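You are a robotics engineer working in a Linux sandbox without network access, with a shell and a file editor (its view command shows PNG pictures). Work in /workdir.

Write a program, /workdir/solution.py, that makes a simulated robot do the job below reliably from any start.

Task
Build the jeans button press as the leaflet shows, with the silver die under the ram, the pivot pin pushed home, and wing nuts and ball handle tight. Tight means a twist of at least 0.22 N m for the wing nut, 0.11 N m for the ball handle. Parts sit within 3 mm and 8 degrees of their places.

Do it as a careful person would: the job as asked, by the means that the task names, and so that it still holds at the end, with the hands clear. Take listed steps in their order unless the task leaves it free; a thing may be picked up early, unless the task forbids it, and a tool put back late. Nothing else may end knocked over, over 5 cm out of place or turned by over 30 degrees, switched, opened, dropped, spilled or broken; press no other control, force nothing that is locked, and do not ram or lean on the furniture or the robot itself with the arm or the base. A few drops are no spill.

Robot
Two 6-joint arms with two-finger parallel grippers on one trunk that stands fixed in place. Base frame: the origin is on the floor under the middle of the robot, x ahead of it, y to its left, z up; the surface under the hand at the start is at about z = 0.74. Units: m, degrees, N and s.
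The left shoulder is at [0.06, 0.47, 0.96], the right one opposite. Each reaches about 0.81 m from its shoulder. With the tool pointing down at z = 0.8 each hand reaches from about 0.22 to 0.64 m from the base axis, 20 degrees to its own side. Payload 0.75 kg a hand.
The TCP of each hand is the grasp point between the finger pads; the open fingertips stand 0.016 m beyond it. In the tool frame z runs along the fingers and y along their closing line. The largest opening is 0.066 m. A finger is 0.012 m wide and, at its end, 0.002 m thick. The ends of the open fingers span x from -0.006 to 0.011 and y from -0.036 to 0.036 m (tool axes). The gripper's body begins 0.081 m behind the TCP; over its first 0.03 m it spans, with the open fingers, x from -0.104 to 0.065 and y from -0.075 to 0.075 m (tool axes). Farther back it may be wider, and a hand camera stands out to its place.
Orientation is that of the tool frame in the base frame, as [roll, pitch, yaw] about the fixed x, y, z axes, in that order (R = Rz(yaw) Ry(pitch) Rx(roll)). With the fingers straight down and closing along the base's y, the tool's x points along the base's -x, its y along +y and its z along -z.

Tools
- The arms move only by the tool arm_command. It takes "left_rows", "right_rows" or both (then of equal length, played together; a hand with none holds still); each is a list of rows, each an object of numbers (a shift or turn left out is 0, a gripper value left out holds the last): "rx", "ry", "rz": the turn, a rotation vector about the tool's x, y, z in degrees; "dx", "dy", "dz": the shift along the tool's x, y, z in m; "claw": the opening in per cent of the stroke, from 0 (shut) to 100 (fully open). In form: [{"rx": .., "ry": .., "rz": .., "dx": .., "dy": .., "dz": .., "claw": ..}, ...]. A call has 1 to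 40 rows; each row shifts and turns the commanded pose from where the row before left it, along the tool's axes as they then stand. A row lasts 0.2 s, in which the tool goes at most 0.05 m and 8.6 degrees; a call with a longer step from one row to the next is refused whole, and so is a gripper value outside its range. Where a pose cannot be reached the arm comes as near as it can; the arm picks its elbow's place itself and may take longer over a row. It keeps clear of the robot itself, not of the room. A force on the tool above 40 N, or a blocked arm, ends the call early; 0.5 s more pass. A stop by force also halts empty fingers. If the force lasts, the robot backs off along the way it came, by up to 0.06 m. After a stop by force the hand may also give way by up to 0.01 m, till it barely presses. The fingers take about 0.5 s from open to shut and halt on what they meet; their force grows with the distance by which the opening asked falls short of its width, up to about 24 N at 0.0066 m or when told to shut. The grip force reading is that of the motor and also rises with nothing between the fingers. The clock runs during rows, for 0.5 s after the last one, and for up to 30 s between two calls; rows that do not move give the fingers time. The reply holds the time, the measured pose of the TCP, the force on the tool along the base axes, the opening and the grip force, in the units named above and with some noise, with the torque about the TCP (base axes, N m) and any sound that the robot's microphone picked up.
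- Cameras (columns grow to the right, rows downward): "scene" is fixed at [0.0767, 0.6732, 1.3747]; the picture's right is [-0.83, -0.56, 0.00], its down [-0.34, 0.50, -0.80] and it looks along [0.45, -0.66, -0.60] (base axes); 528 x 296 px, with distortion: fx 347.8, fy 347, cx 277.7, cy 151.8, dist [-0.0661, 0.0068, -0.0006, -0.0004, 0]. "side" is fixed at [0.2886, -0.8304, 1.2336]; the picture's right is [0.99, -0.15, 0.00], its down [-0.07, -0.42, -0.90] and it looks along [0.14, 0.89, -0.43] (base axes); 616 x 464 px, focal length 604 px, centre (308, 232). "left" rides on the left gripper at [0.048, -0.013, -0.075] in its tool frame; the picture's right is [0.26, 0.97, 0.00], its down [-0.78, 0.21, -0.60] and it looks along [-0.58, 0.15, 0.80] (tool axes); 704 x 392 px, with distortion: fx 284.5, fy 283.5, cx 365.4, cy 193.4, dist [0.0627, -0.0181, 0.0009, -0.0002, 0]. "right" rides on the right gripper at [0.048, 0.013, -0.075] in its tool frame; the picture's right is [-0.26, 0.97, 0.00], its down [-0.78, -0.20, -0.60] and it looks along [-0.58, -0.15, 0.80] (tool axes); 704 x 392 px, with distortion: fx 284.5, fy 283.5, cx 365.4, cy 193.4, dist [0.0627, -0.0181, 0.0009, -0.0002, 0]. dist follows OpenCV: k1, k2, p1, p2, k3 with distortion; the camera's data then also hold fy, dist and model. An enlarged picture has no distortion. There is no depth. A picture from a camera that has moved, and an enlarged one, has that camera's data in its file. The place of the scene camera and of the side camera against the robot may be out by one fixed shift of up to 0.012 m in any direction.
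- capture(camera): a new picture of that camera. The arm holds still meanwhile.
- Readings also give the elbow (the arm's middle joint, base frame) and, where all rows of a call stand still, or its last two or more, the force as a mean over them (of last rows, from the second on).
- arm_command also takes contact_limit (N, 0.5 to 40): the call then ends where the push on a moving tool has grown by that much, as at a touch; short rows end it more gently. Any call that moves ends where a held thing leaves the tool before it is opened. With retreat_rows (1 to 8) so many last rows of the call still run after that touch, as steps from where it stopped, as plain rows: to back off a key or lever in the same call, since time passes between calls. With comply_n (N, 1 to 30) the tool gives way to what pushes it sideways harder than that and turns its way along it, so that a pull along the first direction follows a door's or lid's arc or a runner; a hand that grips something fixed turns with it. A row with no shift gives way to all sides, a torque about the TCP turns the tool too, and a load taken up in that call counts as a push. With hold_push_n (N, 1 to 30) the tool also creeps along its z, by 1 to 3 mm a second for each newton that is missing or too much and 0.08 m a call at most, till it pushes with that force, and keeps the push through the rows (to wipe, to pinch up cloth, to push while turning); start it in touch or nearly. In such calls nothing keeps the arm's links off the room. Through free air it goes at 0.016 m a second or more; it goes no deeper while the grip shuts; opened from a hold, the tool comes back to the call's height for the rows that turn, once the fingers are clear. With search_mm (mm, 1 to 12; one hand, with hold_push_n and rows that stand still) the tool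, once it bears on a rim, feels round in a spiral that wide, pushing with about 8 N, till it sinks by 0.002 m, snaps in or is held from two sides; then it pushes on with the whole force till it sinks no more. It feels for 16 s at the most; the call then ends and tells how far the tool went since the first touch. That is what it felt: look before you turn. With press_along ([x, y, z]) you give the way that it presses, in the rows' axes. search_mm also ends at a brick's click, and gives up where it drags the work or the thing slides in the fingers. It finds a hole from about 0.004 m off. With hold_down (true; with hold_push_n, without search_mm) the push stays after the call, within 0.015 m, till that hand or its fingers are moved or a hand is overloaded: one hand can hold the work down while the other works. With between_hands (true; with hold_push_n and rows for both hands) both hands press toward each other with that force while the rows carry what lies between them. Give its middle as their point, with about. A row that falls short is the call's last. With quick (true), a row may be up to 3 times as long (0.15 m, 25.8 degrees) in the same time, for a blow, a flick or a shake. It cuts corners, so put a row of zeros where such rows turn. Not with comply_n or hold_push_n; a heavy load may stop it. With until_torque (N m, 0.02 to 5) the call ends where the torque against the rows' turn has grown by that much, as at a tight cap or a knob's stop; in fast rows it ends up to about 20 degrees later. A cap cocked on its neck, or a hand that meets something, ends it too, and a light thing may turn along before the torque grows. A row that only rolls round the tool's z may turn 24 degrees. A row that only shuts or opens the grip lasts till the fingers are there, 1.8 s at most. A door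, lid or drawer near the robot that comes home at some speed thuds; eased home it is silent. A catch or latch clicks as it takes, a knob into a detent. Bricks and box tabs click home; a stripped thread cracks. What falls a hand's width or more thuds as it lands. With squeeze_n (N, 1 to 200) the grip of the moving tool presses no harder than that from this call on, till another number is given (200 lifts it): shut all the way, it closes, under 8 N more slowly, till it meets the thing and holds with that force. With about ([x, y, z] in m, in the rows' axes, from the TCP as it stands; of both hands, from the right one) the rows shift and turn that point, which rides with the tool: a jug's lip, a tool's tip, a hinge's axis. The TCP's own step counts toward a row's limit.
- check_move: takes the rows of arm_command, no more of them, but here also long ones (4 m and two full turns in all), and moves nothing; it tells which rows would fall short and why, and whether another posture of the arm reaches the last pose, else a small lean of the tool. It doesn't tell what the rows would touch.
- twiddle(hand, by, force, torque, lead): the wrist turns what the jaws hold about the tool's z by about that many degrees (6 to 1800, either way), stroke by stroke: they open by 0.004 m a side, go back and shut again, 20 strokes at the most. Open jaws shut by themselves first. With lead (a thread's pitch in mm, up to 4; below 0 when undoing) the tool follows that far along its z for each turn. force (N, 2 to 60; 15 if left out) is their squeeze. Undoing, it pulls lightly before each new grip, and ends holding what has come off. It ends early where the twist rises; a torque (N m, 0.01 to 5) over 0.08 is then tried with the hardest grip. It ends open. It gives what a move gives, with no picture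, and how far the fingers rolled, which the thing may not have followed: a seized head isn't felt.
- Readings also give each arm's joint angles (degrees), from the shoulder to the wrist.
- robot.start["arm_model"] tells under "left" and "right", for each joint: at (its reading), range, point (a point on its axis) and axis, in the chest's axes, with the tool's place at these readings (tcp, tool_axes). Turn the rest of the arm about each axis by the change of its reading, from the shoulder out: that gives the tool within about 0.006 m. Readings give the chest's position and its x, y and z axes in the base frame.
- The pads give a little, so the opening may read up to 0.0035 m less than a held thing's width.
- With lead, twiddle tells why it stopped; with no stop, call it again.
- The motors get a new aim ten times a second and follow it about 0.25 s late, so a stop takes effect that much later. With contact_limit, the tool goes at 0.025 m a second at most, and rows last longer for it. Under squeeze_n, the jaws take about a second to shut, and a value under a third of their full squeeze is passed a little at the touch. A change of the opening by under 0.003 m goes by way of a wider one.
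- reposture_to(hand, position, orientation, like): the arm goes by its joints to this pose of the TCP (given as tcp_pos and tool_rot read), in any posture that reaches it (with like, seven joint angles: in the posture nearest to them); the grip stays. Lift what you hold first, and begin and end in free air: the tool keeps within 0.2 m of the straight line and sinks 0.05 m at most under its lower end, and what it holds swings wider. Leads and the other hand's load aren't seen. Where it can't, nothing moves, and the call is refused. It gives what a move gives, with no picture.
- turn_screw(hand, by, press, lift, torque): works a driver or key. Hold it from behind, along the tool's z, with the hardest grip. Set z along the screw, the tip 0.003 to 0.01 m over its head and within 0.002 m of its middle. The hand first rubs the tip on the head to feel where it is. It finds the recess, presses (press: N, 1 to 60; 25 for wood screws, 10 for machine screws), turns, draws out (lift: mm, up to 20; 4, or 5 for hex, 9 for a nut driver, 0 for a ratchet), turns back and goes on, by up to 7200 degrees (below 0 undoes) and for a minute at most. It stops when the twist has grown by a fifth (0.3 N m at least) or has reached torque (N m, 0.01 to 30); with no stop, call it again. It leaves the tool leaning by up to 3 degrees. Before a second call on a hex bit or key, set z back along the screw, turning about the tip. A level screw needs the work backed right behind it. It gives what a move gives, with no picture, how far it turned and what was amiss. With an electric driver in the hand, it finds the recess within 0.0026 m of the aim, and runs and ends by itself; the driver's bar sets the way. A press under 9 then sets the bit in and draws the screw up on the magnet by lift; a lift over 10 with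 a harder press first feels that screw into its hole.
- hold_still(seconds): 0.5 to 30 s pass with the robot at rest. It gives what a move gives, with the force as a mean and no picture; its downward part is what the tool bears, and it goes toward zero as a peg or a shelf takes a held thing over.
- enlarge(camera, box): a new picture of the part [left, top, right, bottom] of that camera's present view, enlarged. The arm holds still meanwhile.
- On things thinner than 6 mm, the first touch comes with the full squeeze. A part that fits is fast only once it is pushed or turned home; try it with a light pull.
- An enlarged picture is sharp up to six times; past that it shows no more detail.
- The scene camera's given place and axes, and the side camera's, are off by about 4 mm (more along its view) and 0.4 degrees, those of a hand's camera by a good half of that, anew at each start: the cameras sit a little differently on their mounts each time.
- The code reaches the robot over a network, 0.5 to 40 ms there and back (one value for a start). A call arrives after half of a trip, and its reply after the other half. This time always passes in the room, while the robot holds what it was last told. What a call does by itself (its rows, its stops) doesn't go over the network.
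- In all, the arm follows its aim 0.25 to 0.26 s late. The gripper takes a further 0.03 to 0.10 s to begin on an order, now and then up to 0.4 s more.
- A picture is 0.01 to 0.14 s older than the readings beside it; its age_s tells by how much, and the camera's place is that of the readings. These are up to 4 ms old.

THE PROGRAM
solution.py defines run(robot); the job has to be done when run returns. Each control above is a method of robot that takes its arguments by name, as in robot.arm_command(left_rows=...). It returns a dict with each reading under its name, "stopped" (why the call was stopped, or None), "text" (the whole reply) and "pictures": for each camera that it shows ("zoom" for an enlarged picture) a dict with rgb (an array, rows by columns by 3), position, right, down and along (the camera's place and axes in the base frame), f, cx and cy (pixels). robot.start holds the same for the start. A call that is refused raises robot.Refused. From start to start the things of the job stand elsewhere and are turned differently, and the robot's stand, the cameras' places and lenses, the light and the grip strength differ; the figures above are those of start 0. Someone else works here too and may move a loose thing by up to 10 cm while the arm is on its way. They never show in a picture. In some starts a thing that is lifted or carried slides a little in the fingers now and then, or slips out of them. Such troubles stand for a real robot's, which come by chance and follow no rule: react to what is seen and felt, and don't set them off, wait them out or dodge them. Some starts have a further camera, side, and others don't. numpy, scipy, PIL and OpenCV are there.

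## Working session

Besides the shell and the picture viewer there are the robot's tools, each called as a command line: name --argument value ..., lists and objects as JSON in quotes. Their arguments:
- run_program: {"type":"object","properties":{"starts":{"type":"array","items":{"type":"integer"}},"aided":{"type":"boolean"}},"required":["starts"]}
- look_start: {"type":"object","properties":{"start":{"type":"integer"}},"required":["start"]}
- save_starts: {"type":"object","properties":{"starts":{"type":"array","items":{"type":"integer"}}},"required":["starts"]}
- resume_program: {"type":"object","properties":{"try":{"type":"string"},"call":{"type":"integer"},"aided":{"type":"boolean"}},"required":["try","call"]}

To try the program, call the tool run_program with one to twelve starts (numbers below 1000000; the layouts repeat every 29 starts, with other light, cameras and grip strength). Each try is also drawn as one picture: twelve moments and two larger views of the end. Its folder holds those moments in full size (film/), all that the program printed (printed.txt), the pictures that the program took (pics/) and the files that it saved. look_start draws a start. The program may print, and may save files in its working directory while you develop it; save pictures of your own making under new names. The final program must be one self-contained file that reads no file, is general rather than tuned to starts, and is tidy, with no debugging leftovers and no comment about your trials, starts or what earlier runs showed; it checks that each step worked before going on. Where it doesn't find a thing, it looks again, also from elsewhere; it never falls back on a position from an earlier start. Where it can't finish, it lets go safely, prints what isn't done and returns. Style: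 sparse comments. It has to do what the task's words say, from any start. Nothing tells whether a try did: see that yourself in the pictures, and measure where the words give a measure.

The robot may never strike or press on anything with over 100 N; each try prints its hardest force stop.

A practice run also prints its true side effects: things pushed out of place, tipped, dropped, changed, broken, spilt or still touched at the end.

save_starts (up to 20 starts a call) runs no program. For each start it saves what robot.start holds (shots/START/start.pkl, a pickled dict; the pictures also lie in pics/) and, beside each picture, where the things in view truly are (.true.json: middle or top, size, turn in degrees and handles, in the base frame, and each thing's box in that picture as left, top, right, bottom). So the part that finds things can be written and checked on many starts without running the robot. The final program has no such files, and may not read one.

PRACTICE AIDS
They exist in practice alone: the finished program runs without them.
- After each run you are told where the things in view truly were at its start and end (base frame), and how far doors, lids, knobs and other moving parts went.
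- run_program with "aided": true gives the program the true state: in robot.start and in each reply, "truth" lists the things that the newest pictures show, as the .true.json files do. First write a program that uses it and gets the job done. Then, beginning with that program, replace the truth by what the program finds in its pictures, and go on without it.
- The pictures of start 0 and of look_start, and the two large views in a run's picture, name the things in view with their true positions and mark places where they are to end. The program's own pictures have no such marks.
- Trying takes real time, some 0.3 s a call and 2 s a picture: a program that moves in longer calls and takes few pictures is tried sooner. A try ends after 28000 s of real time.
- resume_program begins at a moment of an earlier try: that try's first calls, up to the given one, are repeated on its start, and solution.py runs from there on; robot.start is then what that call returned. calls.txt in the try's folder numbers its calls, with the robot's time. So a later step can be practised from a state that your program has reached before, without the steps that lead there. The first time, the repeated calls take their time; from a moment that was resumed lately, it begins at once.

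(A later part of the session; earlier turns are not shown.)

```bash
cd /workdir && cat src/arm.py
```

```text
class Halted(Exception):
    """A move was ended early by the robot."""


class Arm:
    """One arm: its calibration against the board, and moves that allow for the joints' friction.

    The world's frame is the board's: its top is at BOARD_Z and its grid lines lie at multiples of GRID.
    """

    SPREAD = np.r_[np.full(6, 1.6 * DEG), np.full(3, 0.5 * DEG), np.full(3, 0.003), 0.1, 0.1, 0.005]

    def __init__(self, robot, side):
        self.robot, self.side = robot, side
        self.sign = 1 if side == 'left' else -1
        start = robot.start
        self.chain = Chain(np.round(np.add(start['arm_model'][side]['point'][1], start['chest position']), 3))
        self.take(start)
        self.aim = self.told
        self.lens = inv(self.told) @ View(start['pictures'][side]).told
        self.errors = np.zeros(15)
        self.sightings = []
        self.calibrated = False
        self.learnt = np.zeros((2, 6))
        self.load = 0.0
        self.held = None
        self.in_step = self.parked = False

    def take(self, reply):
        side = self.side
        self.told = pose(Rotation.from_euler('xyz', reply[side + '_tool_rot'], degrees=True).as_matrix(), reply[side + '_tcp_pos'])
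        q = np.radians(np.delete(reply[side + '_joint angles'], 2)) * [-self.sign, 1, 1, -self.sign, 1, -self.sign]
        T, axes, points = self.chain.frames(q)
        J = np.vstack([np.cross(axes, T[:3, 3] - points).T * 14, axes.T, np.eye(6)])
        miss = np.r_[(self.told[:3, 3] - T[:3, 3]) * 14, rotvec(self.told[:3, :3] @ T[:3, :3].T), np.zeros(6)]
        self.q = q + np.linalg.lstsq(J, miss, rcond=None)[0]
        self.width = reply[side + '_gripper_width']
        self.torque = np.array(reply[side + '_ft_torque'])

    def fk(self, q, errors=None):
        e = self.errors if errors is None else errors
        return shifted(self.chain.fk(q + e[:6]), e[12:])

    def ik(self, T, near=None, reach=0.598):
        q = self.chain.ik(shifted(T, -self.errors[12:]), near, reach)
        return None if q is None else q - self.errors[:6]

    @property
    def tool(self):
        return self.fk(self.q)

    def camera(self, q, told, errors=None):
        e = self.errors if errors is None else errors
        return self.fk(q, e) @ pose(rot(e[6:9]), e[9:12]) @ inv(self.chain.fk(q)) @ told

    def eye(self, tool):
        return tool @ pose(rot(self.errors[6:9]), self.errors[9:12]) @ self.lens

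    def facing(self, point, distance, yaw, slant, spin=0.0):
        """The tool's pose at which its camera sees the point above the fingers, looking toward yaw."""
        ray = rot_z(yaw) @ [math.sin(slant), 0, -math.cos(slant)]
        right = rot(ray * spin) @ rot_z(yaw)[:, 1]
        R = np.column_stack([right, np.cross(ray, right), ray]) @ rot([-0.38, 0, 0])
        return pose(R, point - ray * distance) @ inv(self.eye(np.eye(4)))

    def _seen(self, picture):
        view = View(picture)
        view.arm, view.q = self, self.q
        view.fingers = fingers(round(self.width * 1000))
        return self.locate(view)

    def locate(self, view):
        view.T = self.camera(view.q, view.told)
        view.tool = view.T @ inv(self.eye(np.eye(4)))
        view.blockers = [(view.fingers, view.tool, 0.0005)]
        return view

    def look(self):
        return self._seen(self.robot.capture(camera=self.side)['pictures'][self.side])

    def zoom(self, points, border=0.008):
        """An enlarged picture of these points, or None if they are out of view."""
        whole = View(self.robot.start['pictures'][self.side])
        whole.T = self.eye(self.tool)
        px = whole.project(points)
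        if not whole.inside(px).any():
            return None
        size = np.array([whole.w, whole.h])
        rim = border * whole.f[0] / np.linalg.norm(np.mean(points, 0) - whole.T[:3, 3])
        low, high = np.maximum(px.min(0) - rim, 0), np.minimum(px.max(0) + rim, size)
        half = size / 2 * np.clip(np.max((high - low) / size), 1 / 5, 1)
        centre = np.clip((low + high) / 2, half, size - half)
        return self.enlarged([*(centre - half), *(centre + half)])

    def enlarged(self, box):
        return self._seen(self.robot.enlarge(camera=self.side, box=[float(v) for v in box])['pictures']['zoom'])

    def _misses(self, sighting, errors):
        q, told, T, _ = sighting
        C = self.camera(q, told, errors)
        return np.r_[T[:3, 3] - C[:3, 3], rotvec(T[:3, :3] @ C[:3, :3].T)]

    def _solve(self, rounds, blur=0.0):
        """Fits the arm's errors to the sightings; blur is the further doubt about their place along the board."""
        slopes = [np.column_stack([self._misses(s, self.errors) - self._misses(s, self.errors + d * 1e-5) for d in np.eye(15)]) * 1e5
                  for s in self.sightings]
        for gate in rounds:
            H, pull = np.diag(self.SPREAD ** -2), -self.errors / self.SPREAD ** 2
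            for sighting, J in zip(self.sightings, slopes):
                miss = self._misses(sighting, self.errors)
                miss[:2] = (miss[:2] + GRID / 2) % GRID - GRID / 2
                W = np.linalg.inv(sighting[3] + np.diag([blur ** 2] * 2 + [0] * 4))
                W = W / (1 + miss @ W @ miss / gate)
                H, pull = H + J.T @ W @ J, pull + J.T @ W @ miss
            self.errors = self.errors + np.linalg.solve(H, pull)

    def sight(self, view):
        """Notes where the board's grid puts the camera of this picture."""
        found = fit_grid(view, view.T, 0.03 if self.calibrated else 0.1)
        if found is not None:
            noise = 6 * np.linalg.inv(found[1] + np.eye(6)) + np.diag([0.0003] * 3 + [0.06 * DEG] * 3) ** 2
            self.sightings.append((view.q, view.told, found[0], noise))
        return found is not None

    def calibrate(self):
        if not self.calibrated:
            self._solve((1e5, 1e3, 100, 30), blur=1.0)
            phases = [np.exp(2j * np.pi / GRID * self._misses(s, self.errors)[:2]) for s in self.sightings]
            self.errors[12:14] += np.angle(np.sum(phases, 0)) * GRID / (2 * np.pi)
            self._solve((30, 30), blur=0.003)
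            self._solve((100, 30, 30))
            self.calibrated = True
        self._solve((30, 30))

    def gauge_lens(self, views):
        """Takes the camera's place on the hand from pictures made at rest."""
        poses = [inv(self.chain.fk(v.q)) @ v.told for v in views]
        turn = np.median([rotvec(T[:3, :3] @ self.lens[:3, :3].T) for T in poses], 0)
        self.lens = pose(rot(turn) @ self.lens[:3, :3], np.median([T[:3, 3] for T in poses], 0))

    def band(self, q):
        """How far the aim must lead each joint to turn it backward and forward."""
        T, axes, points = self.chain.frames(q)
        out = np.cross(axes[1], UP)
        elbow, wrist, tip = (np.array([points[2], points[3], T[:3, 3]]) - points[0]) @ out
        weight = 4.7 * elbow + 5.5 * (wrist - elbow) + 1.3 * (tip - wrist) + 3.5 * self.load * tip
        sag = np.cross(T[:3, 3] - points, UP * 9.8 * self.load)
        sag = np.sum(sag * axes, 1) / [1e9, 1e9, 227, 10.4, 37, 10.4]
        return np.radians([[-0.2, -weight, -0.35, 0, -0.25, 0], [0.2, 0.45 - 0.35 * weight, 0.1, 0, -0.25, 0]]) + sag + self.learnt

    def resync(self, q=None):
        """Gives the robot an absolute aim; only in free air."""
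        q = self.q if q is None else q
        q = q + self.band(q).mean(0)
        self.aim = self.chain.fk(q)
        like = np.insert(np.degrees(q) * [-self.sign, 1, 1, -self.sign, 1, -self.sign], 2, 0)
        self.take(self.robot.reposture_to(
            hand=self.side, position=self.aim[:3, 3].tolist(), like=like.tolist(),
            orientation=Rotation.from_matrix(self.aim[:3, :3]).as_euler('xyz', degrees=True).tolist()))
        self.in_step = True

    def _send(self, rows, **options):
        for first in range(0, len(rows), 40):
            reply = self.robot.arm_command(**{self.side + '_rows': rows[first:first + 40]}, **options)
            self.take(reply)
            if reply['stopped']:
                self.aim, self.in_step = self.chain.fk(self.q + self.band(self.q).mean(0)), False
                raise Halted(reply['stopped'])

    def _rows_to(self, q):
        goal, rows = self.chain.fk(q), []
        start = self.aim
        count = 1 + int(max(np.linalg.norm(goal[:3, 3] - start[:3, 3]) / 0.048, angle_between(start, goal) / (8.4 * DEG)))
        for k in range(count):
            T = between(start, goal, (k + 1) / count)
            step = inv(self.aim) @ T
            rows.append(dict(zip(('dx', 'dy', 'dz', 'rx', 'ry', 'rz'), np.r_[step[:3, 3], np.degrees(rotvec(step[:3, :3]))].tolist())))
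            self.aim = T
        return rows

    def drive(self, path, pace=0.03, free=True, rest=False, opening=None, corners=False):
        """Follows joint waypoints at pace m a row. In free air the friction is learnt; rest takes the strain off at the end."""
        first = last = self.q
        way, rows = np.full(6, 0.5), []
        for goal in path:
            A, B = self.chain.fk(last), self.chain.fk(goal)
            turn = max(angle_between(A, B), np.abs(goal - last).max() * 0.7)
            count = 1 + int(max(np.linalg.norm(B[:3, 3] - A[:3, 3]) / pace, turn / min(7.5 * DEG, pace * 5)))
            moving = np.abs(goal - last) > 0.02 * DEG
            way = np.where(moving, goal > last, way)
            for k in range(count):
                q = last + (goal - last) * (k + 1) / count
                low, high = self.band(q)
                rows += self._rows_to(q + low + (high - low) * way)
            first, last = last, goal
            rows += [{}] * corners
        rows += [{}, {}][corners:]
        if rest:
            rows += self._rows_to(last + (low + high) / 2)
        if opening is not None:
            rows[0]['claw'] = min(100.0, 100 * opening / STROKE)
        self._send(rows)
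        if free:
            self._learn(first, last, way, 0.3 if rest else 0.5)

    def _learn(self, first, goal, way, gain):
        T, axes, points = self.chain.frames(self.q)
        short = goal - self.q
        short[:3] = np.linalg.solve(np.cross(axes, T[:3, 3] - points)[:3].T, self.chain.fk(goal)[:3, 3] - T[:3, 3])
        short = np.clip(short, -0.6 * DEG, 0.6 * DEG)
        self.learnt[:, 3:] += 0.06 * short[3:] * (abs(goal[4]) > 0.4)
        for j in range(3):
            if way[j] != 0.5:
                self.learnt[int(way[j]), j] += short[j] * gain * (1 if abs(goal[j] - first[j]) > 0.2 * DEG else 0.5)

    def line(self, T, start=None, q=None):
        """Joint waypoints of a straight way to T, or None."""
        start, q = (self.tool, self.q) if start is None else (start, q)
        count = 1 + int(max(np.linalg.norm(T[:3, 3] - start[:3, 3]) / 0.012, angle_between(start, T) / (6 * DEG)))
        path = []
        for k in range(count):
            before, q = q, self.ik(between(start, T, (k + 1) / count), q)
            if q is None or np.abs(q - before).max() > 0.6:
                return None
            path.append(q)
        return path

    def slide(self, T, **options):
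        path = self.line(T)
        if path is None:
            raise Halted('out of reach')
        self.drive(path, **options)

    def settle(self, T, within=0.0007, point=(0, 0, 0.01), tries=6):
        """Goes to T and corrects till the given point of the tool is that near."""
        for _ in range(tries):
            if np.linalg.norm(apply(T, point) - apply(self.tool, point)) < within and angle_between(T, self.tool) < 1.2 * DEG:
                return True
            self.slide(T, pace=0.012)
        return False

    def jaws(self, opening, squeeze=200):
        self._send([{'claw': min(100.0, 100 * opening / STROKE)}], squeeze_n=squeeze)
```

```bash
cd /workdir && cat src/scene.py src/job.py
```

```text
# Where a part is gripped: centre, closing axis, width, and how far the fingertips reach past the centre (mm).
GRIPS = {
    'frame': [((28, 0, 132), 'x', 27.4, 10), ((28, 0, 132), 'y', 26, 10)],
    'washer': [((0, 0, 1), 'y', 18, 2.5)],
    'wing nut': [((0, 0, 12.5), 'x', 33.6, 5), ((0, 0, 7.5), 'y', 14, 3)],
    'silver die': [((0, 0, 19.5), 'y', 22, 5)],
    'brass die': [((0, 0, 19.5), 'y', 18, 5)],
    'black die': [((0, 0, 19.5), 'y', 18, 5)],
    'spring': [((0, 0, 17), 'y', 18.4, 5)],
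    'ram': [((0, 0, 80), 'y', 22, 6)],
    'lever': [((10, 0, 12), 'y', 11.6, 5.5), ((10, 0, 9.3), 'z', 18.6, 3)],
    'pin': [((0, 0, 41), 'y', 17, 4.5)],
    'ball': [((0, 0, 20.6), 'y', 31.4, 7)],
}
# The ways a part can rest on the table, as turns about its x and y (degrees).
RESTS = {
    'frame': [(0, 0), (85, 0), (-85, 0)],
    'washer': [(0, 0)],
    'wing nut': [(0, 0), (121, 0), (180, 0)],
    'silver die': [(0, 0), (0, 90), (0, 180)],
    'brass die': [(0, 0), (0, 90), (0, 180)],
    'black die': [(0, 0), (0, 90), (0, 180)],
    'spring': [(0, 0), (0, 90)],
    'ram': [(0, 0), (0, 86), (0, 180)],
    'lever': [(0, 0), (90, 0), (-90, 0)],
    'pin': [(90, 0), (180, 0)],
    'ball': [(0, 0), (0, 69), (0, 180)],
}
SPINS = {'frame': 1, 'lever': 1, 'wing nut': 2}
ENTRY = 0.04


class Part:
    def __init__(self, kind, T=None):
        self.kind, self.shape, self.T = kind, SHAPES[kind], T
        self.built = False

    @property
    def centre(self):
        return apply(self.T, self.shape.middle)


class Scene:
    def __init__(self):
        self.board, self.holders, self.base = Part('board'), Part('holders'), Part('base')
        self.parts = [Part(kind) for kind in ('frame', 'washer', 'washer', 'wing nut', 'wing nut', 'silver die', 'brass die',
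                                              'black die', 'spring', 'ram', 'lever', 'pin', 'ball')]
        self.frame = self.parts[0]

    def things(self, *but):
        return [p for p in [self.holders, self.base] + self.parts if p.T is not None and p not in but]

    def points(self, *but):
        P = np.vstack([apply(p.T, p.shape.skin) for p in self.things(*but)])
        return P[P[:, 2] > BOARD_Z + 0.001]

    def level(self, P, rim=0.0):
        on_board = np.all(np.abs(P[..., :2] - self.board.T[:2, 3]) < np.add((0.21, 0.34), rim), -1)
        return np.where(on_board, BOARD_Z, TABLE_Z)

    def room(self, P):
        """The least gap between these points and the table, the leaflet behind the board, and the robot's stand."""
        leaflet = self.board.T[0, 3] + 0.222 + 0.45 * (P[:, 2] - TABLE_Z) - P[:, 0]
        return min((P[:, 2] - self.level(P, 0.002)).min(), leaflet.min(), np.maximum(P[:, 0] - 0.205, P[:, 2] - 0.86).min())

    def rest(self, kind, way, yaw, place):
        """The pose of a part that rests with its middle over this place."""
        shape, R = SHAPES[kind], rot_z(yaw) @ rot(np.radians([*way, 0]))
        x, y = np.asarray(place)[:2] - (R @ shape.middle)[:2]
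        return pose(R, [x, y, self.level(np.asarray(place)) - (shape.corners @ R[2]).min()])


class Space:
    """The free room for one arm, among the given points."""

    def __init__(self, scene, arm, points):
        self.scene, self.arm, self.points = scene, arm, points
        self.high = points[points[:, 2] > 0.82]
        self.palm = palm(-arm.sign)

    def gap(self, T, opening, held=None):
        local = apply(inv(T), self.points)
        local = local[(np.abs(local - (-0.02, 0, -0.11)) < (0.115, 0.1, 0.155)).all(1)]
        gap = 0.025
        for shape, spare, near in ((fingers(round(opening * 1000)), 0, (local[:, 2] > -0.1) & (np.abs(local[:, 0]) < 0.055)),
                                   (self.palm, 0.005, local[:, 2] < -0.045)):
            gap = min(gap, self.scene.room(apply(T, shape.corners)) - spare)
            if near.any():
                gap = min(gap, shape.gap(local[near]).min() - spare)
        if held is not None:
            gap = min(gap, self.gap_of(held[0], T @ held[1]))
        return gap

    def gap_of(self, shape, T):
        local = apply(inv(T), self.points)
        local = local[np.abs(local - shape.middle).max(1) < shape.radius + 0.02]
        return min(self.scene.room(apply(T, shape.corners)), shape.gap(local).min() if len(local) else 1)

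    def forearm(self, q):
        elbow, wrist = self.arm.chain.frames(q)[2][2:4] + self.arm.errors[12:]
        if not len(self.high):
            return 1.0
        share = np.clip((self.high - elbow) @ (wrist - elbow) / 0.09, 0, 1)
        return np.linalg.norm(self.high - elbow - share[:, None] * (wrist - elbow), axis=1).min() - 0.045

    def route(self, start, goal, opening, held=None, margin=0.018):
        """Joint waypoints that keep clear of everything, or None."""
        arm = self.arm

        def gap(q):
            return min(self.gap(arm.fk(q), opening, held), self.forearm(q))

        ends = [(arm.fk(q), min(gap(q), 0.004) - 0.0015) for q in (start, goal)]

        def free(q):
            T = arm.fk(q)
            need = min([margin] + [least + 0.12 * np.linalg.norm(T[:3, 3] - E[:3, 3]) for E, least in ends])
            return T[0, 3] > 0.17 and T[1, 3] * arm.sign > -0.36 and gap(q) >= need

        def clear(a, b):
            count = 2 + int(np.abs(b - a) @ (0.7, 0.7, 0.5, 0.25, 0.25, 0.12) / 0.012)
            return all(free(a + (b - a) * k / count) for k in sorted(range(1, count + 1), key=lambda k: -(k & -k)))

        def exits(q):
            T, found = arm.fk(q), []
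            for back, up in ((0, 0), (0, 0.04), (0.04, 0), (0, 0.09), (0.09, 0)):
                out = arm.ik(shifted(T, UP * up - T[:3, 2] * back), q)
                if out is None or np.abs(out - q).max() > 0.7 or (back + up and not clear(q, out)):
                    continue
                path = [out] if back + up else []
                found.append((back + up, path))
                for _ in range(4):
                    out = out - np.radians([0, 7, 0, 0, 0, 0])
                    if not clear((path or [q])[-1], out):
                        break
                    found.append((back + up + (path and q[1] - out[1] or 0.12) * 0.5 + 0.01, (path[:1] if back + up else []) + [out]))
                    path = found[-1][1]
            return found

        if clear(start, goal):
            return [goal]
        pairs = sorted(itertools.product(exits(start), exits(goal)), key=lambda p: p[0][0] + p[1][0])
        for (_, out), (_, home) in pairs[:150]:
            if clear((out or [start])[-1], (home or [goal])[-1]):
                return out + home[::-1] + [goal]
        return None


class Hold:
    """One way to have a part in the fingers; G is the part's pose in the tool's frame."""

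    def __init__(self, arm, kind, grip, pitch, flip):
        centre, axis, width, depth = grip
        y = np.eye(3)['xyz'.index(axis)]
        z = rot(y * pitch) @ ((0, 1, 0) if axis == 'z' else -UP)
        R = np.column_stack([np.cross(y * flip, z), y * flip, z])
        self.G = inv(pose(R, (centre - R @ (3.2, 0, 16.5 - depth)) / 1000))
        self.arm, self.kind, self.grip, self.pitch, self.flip = arm, kind, grip, pitch, flip
        self.width = width / 1000


def holds(arm, kind):
    pitches = range(0, 181, 10) if kind not in ('frame', 'lever') else range(-170, 181, 10)
    return [Hold(arm, kind, grip, pitch * DEG, flip) for grip in GRIPS[kind] for pitch in pitches for flip in (1, -1)]


def strain(arm, T, q):
    """How awkward a posture is for fine work; about 1 near a limit."""
    spare = np.minimum(q - Chain.LOW, Chain.HIGH - q).min()
    reach = arm.chain.stretch(shifted(T, -arm.errors[12:]))
    if abs(q[4]) < 10 * DEG or spare < 4 * DEG or reach > 0.592 or T[2, 2] > 0.2:
        return math.inf
    return ((max(reach - 0.54, 0.27 - reach, 0) / 0.045) ** 2 + (max(30 * DEG - abs(q[4]), 0) / (18 * DEG)) ** 2
            + (max(20 * DEG - spare, 0) / (15 * DEG)) ** 2 + 0.5 * (1 + T[2, 2]) + 0.05 * q[3] ** 2)


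class Stance:
    """The arm with a hold on a part that lies at P: it comes along its fingers and leaves by rise, or the other way round."""

    def __init__(self, hold, P, rise):
        self.hold, self.P, self.rise = hold, P, np.asarray(rise, float)
        self.T = P @ inv(hold.G)
        self.entry, self.lifted = shifted(self.T, -self.T[:3, 2] * ENTRY), shifted(self.T, rise)
        self.cost, self.checked = math.inf, False
        self.q = hold.arm.ik(self.T) if self.T[2, 2] < 0.2 else None
        if self.q is not None and strain(hold.arm, self.T, self.q) < math.inf:
            ends = [(T, hold.arm.ik(T, self.q)) for T in (self.entry, self.lifted)]
            if all(q is not None and np.abs(q - self.q).max() < 0.8 for _, q in ends):
                self.q_entry, self.q_lifted = ends[0][1], ends[1][1]
                self.cost = strain(hold.arm, self.T, self.q) + 0.3 * min(strain(hold.arm, *ends[1]), 10)

    def check(self, space, slack):
        """Adds the price of narrow gaps to the cost."""
        hold, self.checked = self.hold, True
        gap = space.forearm(self.q)
        for T, opening in ((self.T, hold.width + 2 * slack), (self.T, hold.width), (self.entry, hold.width + 2 * slack),
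                           (between(self.T, self.entry, 0.4), hold.width + 2 * slack), (self.lifted, hold.width)):
            gap = min(gap, space.gap(T, opening))
            if gap < 0.0007:
                self.cost = math.inf
                return
        own = apply(hold.G, SHAPES[hold.kind].skin)
        shut = fingers(round(hold.width * 1000) + 3)
        if min(shape.gap(own + (0, 0, back)).min() for shape in (shut, space.palm) for back in (0, 0.01, 0.025)) < 0:
            self.cost = math.inf
        self.cost += 1.5 * (max(0.006 - gap, 0) / 0.005) ** 2


def stances(hold, P, rise, spins):
    found = [Stance(hold, P @ pose(rot_z(2 * math.pi * k / spins)), rise) for k in range(spins)]
    return [s for s in found if s.cost < math.inf]


def best_stance(found, space, slack):
    while found:
        best = min(found, key=lambda s: s.cost)
        if best.checked:
            return best if best.cost < math.inf else None
        best.check(space, slack)
    return None


class Setback(Exception):
    """A step did not work and has to be taken up again."""


MASS = {'frame': 0.35, 'ram': 0.1, 'lever': 0.1}
PARK = (0.24, 0.52, 1.05)


def at(T, x, y, z, R=None):
    return T @ pose(R, np.array([x, y, z]) / 1000)


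class Builder:
    def __init__(self, robot):
        self.arms = [Arm(robot, side) for side in ('left', 'right')]
        self.scene = Scene()

    def space(self, arm, *but):
        return Space(self.scene, arm, self.scene.points(*but))

    def go(self, arm, q, opening=None):
        part, G = arm.held or (None, None)
        space = self.space(arm, part)
        if not arm.in_step:
            arm.resync()
        path = space.route(arm.q, q, max(arm.width, opening or 0), part and (part.shape, G))
        if path is None:
            raise Setback('no free way')
        note('go', arm.side, len(path), np.degrees(q))
        arm.drive(path, pace=0.025 if part else 0.04, opening=opening, corners=True)
        note('  miss', (arm.tool[:3, 3] - arm.fk(q)[:3, 3]) * 1e3, np.degrees(arm.q - q))
        if np.abs(arm.q - q).max() > 4 * DEG:
            arm.resync(q)
        arm.parked = False

    def parking(self, arm):
        return arm.ik(pose(tool_axes(0.3 * arm.sign, 0), np.multiply(PARK, (1, arm.sign, 1))))

    def use(self, arm):
        for other in self.arms:
            if other is not arm and not other.parked:
                self.go(other, self.parking(other))
                other.parked = True

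    def blockers(self, part, eye):
        found, ray = [], part.centre - eye
        for other in self.scene.things(part):
            share = np.clip((other.centre - eye) @ ray / (ray @ ray), 0, 1)
            if np.linalg.norm(other.centre - eye - share * ray) < other.shape.radius + part.shape.radius:
                found.append((other.shape, other.T, -0.0002))
        return found

    def refit(self, part, views, prior, reach=0.004, **options):
        T, share, count = fit_shape(views, part.shape, part.T, prior, reach, self.blockers(part, views[0].T[:3, 3]), **options)
        note('  fit', part.kind, (T[:3, 3] - part.T[:3, 3]) * 1e3, np.degrees(rotvec(T[:3, :3] @ part.T[:3, :3].T)), share, count)
        stash(kind=part.kind, T0=part.T, T=T, views=[(v.T, v.n) for v in views])
        return T, share, count

    def pick(self, part, stance):
        hold, arm = stance.hold, stance.hold.arm
        spin = inv(part.T) @ stance.P
        self.use(arm)
        self.go(arm, stance.q_entry, min(hold.width + 0.024, STROKE))
        view = arm.zoom(apply(part.T, part.shape.corners))
        part.T, share, count = self.refit(part, [view], leeway((3, 3, 0.4), (0.3, 0.3, 8)))
        stance = Stance(hold, part.T @ spin, stance.rise)
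        arm.slide(shifted(stance.T, -stance.T[:3, 2] * 0.025), pace=0.015, opening=hold.width + 0.012)
        arm.slide(stance.T, pace=0.008)
        note('  at', apply(inv(stance.T), arm.tool[:3, 3]) * 1e3)
        for _ in range(3):
            if np.linalg.norm(stance.T[:3, 3] - arm.tool[:3, 3]) < 0.0015:
                break
            arm.slide(shifted(stance.T, -stance.T[:3, 2] * 0.006), pace=0.008)
            arm.slide(stance.T, pace=0.008)
            note('  at', apply(inv(stance.T), arm.tool[:3, 3]) * 1e3)
        arm.jaws(0)
        note('  width', arm.width * 1e3, 'of', hold.width * 1e3)
        if not hold.width - 0.005 < arm.width < hold.width + 0.003:
            raise Setback('missed the ' + part.kind)
        centre = np.divide(hold.grip[0], 1000)
        G = hold.G.copy()
        G[:3, 3] += (apply(inv(arm.tool) @ stance.P, centre) - apply(G, centre)) * (1, 0, 1)
        arm.held, arm.load = (part, G), MASS.get(part.kind, 0.02)
        arm.slide(shifted(arm.tool, stance.rise), pace=0.008)
        note('  lifted', (arm.tool[:3, 3] - stance.lifted[:3, 3]) * 1e3)

    def gauge(self, arm, hold):
        """Measures how the part sits in the fingers."""
        part, G = arm.held
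        view = arm.zoom(apply(arm.tool @ G, part.shape.corners), 0.005)
        part.T = view.tool @ G
        prior = leeway((1.5, 0.3, 1.5), (1.5, 4, 1.5), view.tool[:3, :3])
        part.T, share, count = self.refit(part, [view], prior, 0.003, pivot=np.divide(hold.grip[0], 1000))
        arm.held = part, inv(view.tool) @ part.T

    def aim(self, arm, target, point):
        views = [arm.look(), arm.zoom([point], 0.03)]
        target.T, share, count = self.refit(target, [v for v in views if v], leeway((1.5, 1.5, 0.7), (0.2, 0.2, 1)), 0.003, count=400,
                                            pivot=apply(inv(target.T), point))

    def tap(self, arm, P, depth, capture, lead=(0, 0, 0), way=-UP):
        """Feeds the held part toward P, which lies depth past the rim, trying nearby places till it goes in."""
        part, G = arm.held
        T, lead = P @ inv(G), apply(G, lead)
        side = np.linalg.svd([way])[2][1:]
        spots = np.stack(np.meshgrid(*[np.arange(-16, 17) * 0.00025] * 2), -1).reshape(-1, 2)
        near = np.exp(-(np.linalg.norm(spots[:, None] - spots, axis=2) / capture) ** 4)
        chance = (1 + np.sum(spots ** 2, 1) / 0.0012 ** 2) ** -2.5
        bias, push = np.zeros(3), min(0.005, depth + 0.001)
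        for attempt in range(16):
            offset = spots[np.argmax(near @ chance)] @ side
            rim = shifted(T, offset - bias - way * depth)
            arm.slide(shifted(rim, -way * 0.005), pace=0.008)
            arm.slide(shifted(rim, way * push), pace=0.003, free=False)
            miss = apply(arm.tool, lead) - apply(T, lead)
            sunk = miss @ way + depth
            note('  tap', offset * 1e3, miss * 1e3, 'sunk', sunk * 1e3)
            if sunk > 0.5 * push:
                return shifted(T, offset - bias)
            bias += 0.3 * (side @ miss @ side - offset)
            chance *= 1 - 0.85 * np.exp(-(np.linalg.norm(spots - side @ miss, axis=1) / capture) ** 4)
        raise Setback('the %s does not go in' % part.kind)

    def release(self, arm, hold, slack=0.004):
        arm.held, arm.load = None, 0.0
        arm.jaws(hold.width + 2 * slack)
        arm.slide(shifted(arm.tool, -arm.tool[:3, 2] * ENTRY), pace=0.012)

    def plan(self, part, seat, rise, spins):
        best, points = None, self.scene.points(part)
        for arm in self.arms:
            space = Space(self.scene, arm, points)
            for hold in holds(arm, part.kind):
                picks = stances(hold, part.T, UP * 0.03, SPINS.get(part.kind, 24))
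                puts = picks and stances(hold, seat, rise, spins)
                if not puts or (best and min(s.cost for s in picks) + min(s.cost for s in puts) > best[0]):
                    continue
                pick = best_stance(picks, space, 0.006)
                put = pick and best_stance(puts, space, 0.003)
                if put and (best is None or pick.cost + put.cost < best[0]):
                    best = pick.cost + put.cost, pick, put
        if best is None:
            raise Setback('no grip for the ' + part.kind)
        hold = best[1].hold
        note('plan', part.kind, hold.arm.side, hold.grip, round(hold.pitch / DEG), hold.flip, best[0])
        return best[1:]
```

```bash
cd /workdir && cat src/devlog.py exp/aided.py exp/e7.py exp/e9.py tools.py p1.py
```

```text
import pickle as _pk, time as _tm, traceback as _tb
_LOG = []


def note(*a):
    _LOG.append(f'[{ROBOT.n}] ' + ' '.join(np.array2string(x, precision=1, suppress_small=True, max_line_width=200) if isinstance(x, np.ndarray) else f'{x:.3g}' if isinstance(x, float) else str(x) for x in a))


_STASH = []


def stash(**k):
    _STASH.append(dict(k, n=ROBOT.n))


_seen0 = Arm._seen
def _seen1(self, picture):
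    v = _seen0(self, picture); v.n = ROBOT.n
    return v
Arm._seen = _seen1

NAMES = {'press base': 'base', 'press frame': 'frame', 'button die': 'silver die', 'rivet die': 'brass die', 'eyelet die': 'black die', 'return spring': 'spring', 'press ram': 'ram', 'press lever': 'lever', 'pivot pin': 'pin', 'ball handle': 'ball', 'washer': 'washer', 'wing nut': 'wing nut'}


def tell(*kinds):
    """true places relative to the base, in the frame's axes (mm)"""
    b = ROBOT.known.get('press base')
    if not b: return
    for t in ROBOT.truth or []:
        if NAMES.get(t['name']) in kinds:
            d = (np.array(t['centre']) - b['centre']) * 1e3
            d = rot_z(-np.radians(b['yaw'])) @ d - (5, 13, 1)
            note('   TRUE', NAMES[t['name']], d, 'yaw', t['yaw'] - b['yaw'], 'tilt', t.get('tilt'), '| base', np.array(b['centre']) * 1e3, b['yaw'])


def checkpoint(b, name):
    S = dict(n=ROBOT.n, arms=[{k: v for k, v in a.__dict__.items() if k not in ('robot', 'chain', 'held', 'blank')} for a in b.arms],
             held=[a.held and (b.scene.parts.index(a.held[0]), a.held[1]) for a in b.arms],
             parts=[{k: v for k, v in p.__dict__.items() if k != 'shape'} for p in [b.scene.board, b.scene.holders, b.scene.base] + b.scene.parts],
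             start=ROBOT.start0, known=ROBOT.known)
    _pk.dump(S, open(f'state_{name}.pkl', 'wb')); note('checkpoint', name)


def restore(robot, path):
    S = _pk.load(open(path, 'rb')); now = robot.start
    robot.start = robot.start0 = S['start']; robot.known = S['known']; robot.n = S['n']
    b = Builder(robot)
    for a, d, h in zip(b.arms, S['arms'], S['held']):
        a.__dict__.update(d); a.held = h and (b.scene.parts[h[0]], h[1])
    for p, d in zip([b.scene.board, b.scene.holders, b.scene.base] + b.scene.parts, S['parts']): p.__dict__.update(d)
    return b


class Logged:
    def __init__(self, robot):
        self._r = robot; self.start = self.start0 = robot.start; self.Refused = robot.Refused; self.log = []; self.n = 0
        self.log.append((0, 'start', {}, self._slim(robot.start))); self.truth = robot.start.get('truth'); self.clock = 0
        self.known = {t['name']: t for t in self.truth or []}; self.all = list(self.truth or []); self.last = None
    def _slim(self, r):
        o = {k: v for k, v in r.items() if k != 'pictures'}
        o['pictures'] = {k: {a: b for a, b in p.items() if a != 'rgb'} for k, p in r.get('pictures', {}).items()}
        return o
    def __getattr__(self, name):
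        f = getattr(self._r, name)
        def call(**kw):
            r = f(**kw)
            self.n += 1
            self.log.append((self.n, name, kw, self._slim(r)))
            if 'truth' in r and r.get('pictures'):
                self.truth = r['truth']; self.known.update({t['name']: t for t in self.truth}); self.all += self.truth
            self.clock = r.get('clock', self.clock)
            if 'left_force' in r: self.last = r
            extra = [l for l in r['text'].split('\n') if l and not l.startswith(('clock', 'left_', 'right_', 'chest', 'left j', 'right j', 'truth'))] if 'clock' in r else []
            if extra or r.get('stopped'): note('   >>', name, r.get('stopped'), ' | '.join(extra)[:400])
            return r
        return call
    def save(self):
        _pk.dump(self.log, open('log.pkl', 'wb')); _pk.dump(_STASH, open('stash.pkl', 'wb')); open('notes.txt', 'w').write('\n'.join(_LOG) + '\n')


def run(robot):
    global ROBOT
    ROBOT = Logged(robot)
    try: main(ROBOT)
    except Exception: note(_tb.format_exc()); print(_tb.format_exc()[-600:])
    finally:
        note('cpu', _tm.process_time(), 'clock', ROBOT.clock); ROBOT.save()


def survey_pose(arm, x, y, spin):
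    point = np.array([x, y, BOARD_Z])
    for slant, yaw, distance in itertools.product((12, 20, 28, 36, 44), (0, 15, 30), (0.31, 0.35, 0.39)):
        T = arm.facing(point, distance, -yaw * DEG * arm.sign, slant * DEG, spin * DEG * arm.sign)
        q = arm.ik(T, reach=0.58)
        if q is not None and T[2, 3] > 0.97:
            return q


def setup(robot):
    b = Builder(robot); sc = b.scene
    for arm in b.arms:
        arm.resync()
        arm.drive([b.parking(arm)]); arm.parked = True
    c = np.array(robot.known['press base']['centre'])
    cw = np.array([round((c[0] + .013) / .02) * .02 - .013, round(c[1] / .02) * .02, BOARD_Z]); off = (cw - c) * (1, 1, 0)
    for arm in b.arms:
        views = []
        for x, y, spin in [(-.14, .22, 0), (.1, .2, 0), (.0, .0, 0), (-.14, 0, 0), (-.08, .05, 100), (-.03, .15, -110)]:
            q = survey_pose(arm, c[0] + x, c[1] + y * arm.sign, spin)
            if q is None: continue
            arm.drive([q], pace=0.045, rest=True)
            views += [arm.look(), arm.enlarged([176, 0, 528, 196])]
        arm.drive([b.parking(arm)], pace=0.045)
        for v in views: arm.sight(v)
        arm.gauge_lens(views); arm.calibrate()
        views = [arm.locate(v) for v in views[1::2]]
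        best = max((fit_shape(views, SHAPES['base'], pose(rot_z(-np.pi / 2), cw + [i * .02, j * .02, 0]), leeway([5, 5, 3], [.1, .1, 3]), 0.003, count=150)[1], i, j) for i in (-1, 0, 1) for j in (-1, 0, 1))
        arm.errors[12:14] -= np.array(best[1:]) * .02
        note(arm.side, len(arm.sightings), best, np.degrees(arm.errors[:6]), arm.errors[9:] * 1e3)
    sc.base.T = pose(rot_z(-np.pi / 2), cw); sc.board.T = sc.holders.T = pose(None, cw + (.003, 0, 0))
    seen = []
    for t in robot.all[::-1]:
        k = NAMES.get(t['name'])
        if not k or k == 'base' or any(u['name'] == t['name'] and np.linalg.norm(np.subtract(u['centre'], t['centre'])) < .01 for u in seen): continue
        seen.append(t)
        p = [p for p in sc.parts if p.kind == k and p.T is None][0]
        way = min(RESTS[k], key=lambda w: abs(max(np.abs(w)) - t['tilt'])) if k != 'pin' else (90, 0)
        p.T = sc.rest(k, way, np.radians(t['yaw']), t['centre'] + off)
        if k == 'washer': p.T[2, 3] += .008
    note('missing', [p.kind for p in sc.parts if p.T is None])
    return b


def build(b, part, target, seat, depth, capture, rise, spins=24, lead=(0, 0, 0), stop=0.0, over=0.002):
    """seat: the part's pose on target; stop: how far short of it the part is let go"""
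    P = target.T @ seat; way = -P[:3, 2]
    pick, put = b.plan(part, shifted(P, -way * stop), -way * rise, spins)
    hold, arm = pick.hold, pick.hold.arm
    spin = inv(shifted(P, -way * stop)) @ put.P
    b.pick(part, pick)
    b.go(arm, put.q_lifted)
    b.gauge(arm, hold); tell(part.kind)
    b.aim(arm, target, P[:3, 3] - way * depth)
    P = shifted(target.T @ seat @ spin, -way * stop)
    T = b.tap(arm, P, depth - stop, capture, lead, way)
    return arm, hold, T, P, way


def finish(b, part, arm, hold, T, P, way, over=0.002):
    arm.slide(shifted(T, way * over), pace=0.004, free=False)
    note('  seated', (arm.tool[:3, 3] - T[:3, 3]) * 1e3)
    b.release(arm, hold)
    part.T = P; part.built = True
    arm.zoom(apply(part.T, part.shape.corners), 0.02); tell(part.kind)


def main(robot):
    b = setup(robot); sc = b.scene
    checkpoint(b, 'survey')
    I = np.eye(4); fr = sc.frame
    finish(b, fr, *build(b, fr, sc.base, at(I, 5, 13, 20), 0.019, 0.0014, 0.035, 1))
    checkpoint(b, 'frame')
    for p, x in zip(sc.parts[1:3], (-85, 85)):
        finish(b, p, *build(b, p, sc.base, at(I, 5 + x, 13, 29.9), 0.0091, 0.0016, 0.025, stop=0.0045), over=0)
        p.T = at(sc.base.T, 5 + x, 13, 29.9)
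    checkpoint(b, 'washers')


def main(robot):
    arms = [Arm(robot, s) for s in ('left', 'right')]
    for arm in arms:
        arm.resync()
        arm.drive([arm.ik(pose(tool_axes(0.3 * arm.sign, 0), np.multiply(PARK, (1, arm.sign, 1))))])
    arm = arms[1]
    arm.resync(arm.ik(pose(tool_axes(40 * DEG, 30 * DEG), (0.50, -0.10, 0.98))))
    print(robot.last['text'])
    r = unit(np.array([.44, .37, 0])); t = np.cross(UP, r)
    def step(tag, d=np.zeros(3), w=np.zeros(3), n=1, z=3):
        rows = []
        for j in range(n):
            T = pose(rot(w / n) @ arm.aim[:3, :3], arm.aim[:3, 3] + d / n); s = inv(arm.aim) @ T
            rows.append(dict(zip(('dx', 'dy', 'dz', 'rx', 'ry', 'rz'), np.r_[s[:3, 3], np.degrees(rotvec(s[:3, :3]))].tolist()))); arm.aim = T
        q = arm.q
        arm._send(rows + [{}] * z)
        qa = arm.chain.ik(arm.aim, arm.q)
        _LOG.append(f'{tag:8s} dq ' + ' '.join(f'{x:6.2f}' for x in np.degrees(arm.q - q)) + '  lag ' + ' '.join(f'{x:6.2f}' for x in np.degrees(qa - arm.q)))
    for name, a in (('t', t), ('r', r)):
        for s in [.5] * 8 + [-.5] * 10 + [2] * 4 + [-2] * 4 + [25, 0, 0, .5, .5, -25, 0, -.5, 10, 10, -10, -10]:
            step(f'{name}{s}', a * s / 1000)
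        step(name + '25/10', a * .025, n=10); step(name + '-25/10', -a * .025, n=10)
    for s in [.1] * 6 + [-.1] * 8 + [1, 1, -1, -1, 5, -5]:
        step(f'yaw{s}', w=UP * s * DEG)
import pickle,glob,json,sys,os
import numpy as np
from PIL import Image
def lib(*names,**consts):
    g=dict(consts)
    for n in names: exec(compile(open(n).read(),n,'exec'),g)
    g.update(consts)
    return g
def load_run(d):
    log=pickle.load(open(d+'/log.pkl','rb'))
    files=sorted([f for f in glob.glob(d+'/pics/*.png') if not os.path.basename(f).startswith('000')],key=lambda f:int(os.path.basename(f).split('_')[0]))
    out=[];k=0;last=log[0][3]
    for n,name,kw,r in log[1:]:
        if 'left_tcp_pos' in r: last=r
        for cam,p in r['pictures'].items():
            p=dict(p); p['file']=files[k]; k+=1
            out.append(dict(n=n,cam=kw.get('camera',cam),zoom=cam=='zoom',pic=p,state=last))
    return log,out
def rgb(p):
    p=dict(p); p['rgb']=np.array(Image.open(p['file']).convert('RGB')); return p

class Fake:
    def __init__(self,start): self.start=start
def survey_views(g,d,upto=10**9):
    """arms and views of a run, with q of each picture"""
    log,out=load_run(d)
    start=dict(log[0][3]); start['pictures']={k:rgb(dict(p,file=f'{d}/pics/000_{k}.png')) for k,p in start['pictures'].items()}
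    arms={s:g['Arm'](Fake(start),s) for s in ('left','right')}
    views=[]
    for o in out:
        if o['cam'] not in arms or o['n']>upto: continue
        a=arms[o['cam']]; a.take(o['state']); v=a._seen(rgb(o['pic'])); v.zoomed=o['zoom']; v.n=o['n']; views.append(v)
    truth={}
    for e in log:
        for t in e[3].get('truth',[]): truth.setdefault((t['name'],tuple(t['centre'])),t)
    return arms,views,list(truth.values()),start

def calibrated(g,s):
    c=pickle.load(open('tmp/cal9.pkl','rb'))[s]
    arms,views,truth,start=survey_views(g,f'runs/009_start{s}')
    for a in arms.values(): a.errors=c['errors'][a.side].copy(); a.calibrated=True
    for v in views:
        v.T=v.arm.camera(v.q,v.told); v.blockers=[(v.fingers,v.arm.fk(v.q),0.0005)]
    seen=[]
    for t in truth:
        t=dict(t); t['centre']=np.array(t['centre'])+c['off']
        if not any(u['name']==t['name'] and np.linalg.norm(u['centre']-t['centre'])<.01 for u in seen): seen.append(t)
    return arms,views,seen,c['base'],start
from tools import *
import time
g=lib('src/kin.py','src/cam.py','src/shapes.py','src/fit.py','src/arm.py','src/scene.py'); globals().update(g)
NAMES={'press frame':'frame','button die':'silver die','rivet die':'brass die','eyelet die':'black die','return spring':'spring','press ram':'ram','press lever':'lever','pivot pin':'pin','ball handle':'ball','washer':'washer','wing nut':'wing nut'}
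def layout(s):
    start=pickle.load(open(f'shots/{s}/start.pkl','rb'))
    seen=[]
    for f in glob.glob(f'shots/{s}/**/*.true.json',recursive=True):
        d=json.load(open(f)); d=d if isinstance(d,list) else d.get('things',d)
        for t in d:
            if not any(u['name']==t['name'] and u['centre']==t['centre'] for u in seen): seen.append(t)
    sc=Scene(); b=[t for t in seen if t['name']=='press base'][0]['centre']
    sc.base.T=pose(rot_z(-np.pi/2),[b[0],b[1],BOARD_Z]); sc.board.T=sc.holders.T=pose(None,[b[0]+.003,b[1],BOARD_Z])
    for t in seen:
        k=NAMES.get(t['name'])
        if not k: continue
        p=[p for p in sc.parts if p.kind==k and p.T is None][0]
        way=min(RESTS[k],key=lambda w:abs(max(np.abs(w))-t['tilt'])) if k!='pin' else (90,0)
        p.T=sc.rest(k,way,np.radians(t['yaw']),t['centre'])
        if k=='washer': p.T[2,3]+=.008
    for k,p in enumerate(sc.parts[1:3]):
        if p.T is None: p.T=pose(None,[b[0]-.157,b[1]+.045+.05*k,.754])
    return sc,[Arm(Fake(start),x) for x in ('left','right')]
def seats(sc):
    F=sc.base.T@pose(None,[.005,.013,.02])
    at=lambda T,x,y,z,R=None:T@pose(R,np.array([x,y,z])/1000)
    return [F,at(F,-85,0,14.5),at(F,85,0,14.5),at(F,-85,0,18),at(F,85,0,18),at(F,-30,0,.5),at(sc.base.T,-45,-35,10.6),at(sc.base.T,15,-35,10.6),at(F,-30.2,0,109),at(F,-30.2,0,62),at(F,-40.2,0,148.2),at(F,28,17.6,158.2,rot([np.pi/2,0,0])),at(F,-112.2,0,163)]
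if __name__=='__main__':
  for s in range(20):
    sc,arms=layout(s); t=time.time(); line=[]
    for p,S in zip(sc.parts,seats(sc)):
        if p.T is None: line.append(p.kind+':?'); continue
        best=None; pts=sc.points(p)
        rise={'frame':.03,'ram':.06,'silver die':.015,'lever':.03}.get(p.kind,.02)
        for arm in arms:
            sp=Space(sc,arm,pts)
            for h in holds(arm,p.kind):
                a=stances(h,p.T,UP*.03,SPINS.get(p.kind,24))
                if not a: continue
                b=stances(h,S,S[:3,2]*(.035 if p.kind=='pin' else rise),1 if p.kind in('frame','lever') else 24)
                if not b or (best and min(x.cost for x in a)+min(x.cost for x in b)>best[0]): continue
                a=best_stance(a,sp,.006); b=a and best_stance(b,sp,.003)
                if b and (best is None or a.cost+b.cost<best[0]): best=(a.cost+b.cost,h,a,b)
        line.append(f'{p.kind[:6]}:'+(f'{best[1].arm.side[0]}{best[1].grip[1]}{round(best[1].pitch/DEG)}{"+" if best[1].flip>0 else "-"}{best[0]:.1f}' if best else 'NONE'))
        p.T=S if p.kind not in('washer','wing nut') else shifted(S,[0,0,-.005])
    print(s,' '.join(line),round(time.time()-t,1),flush=True)
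```

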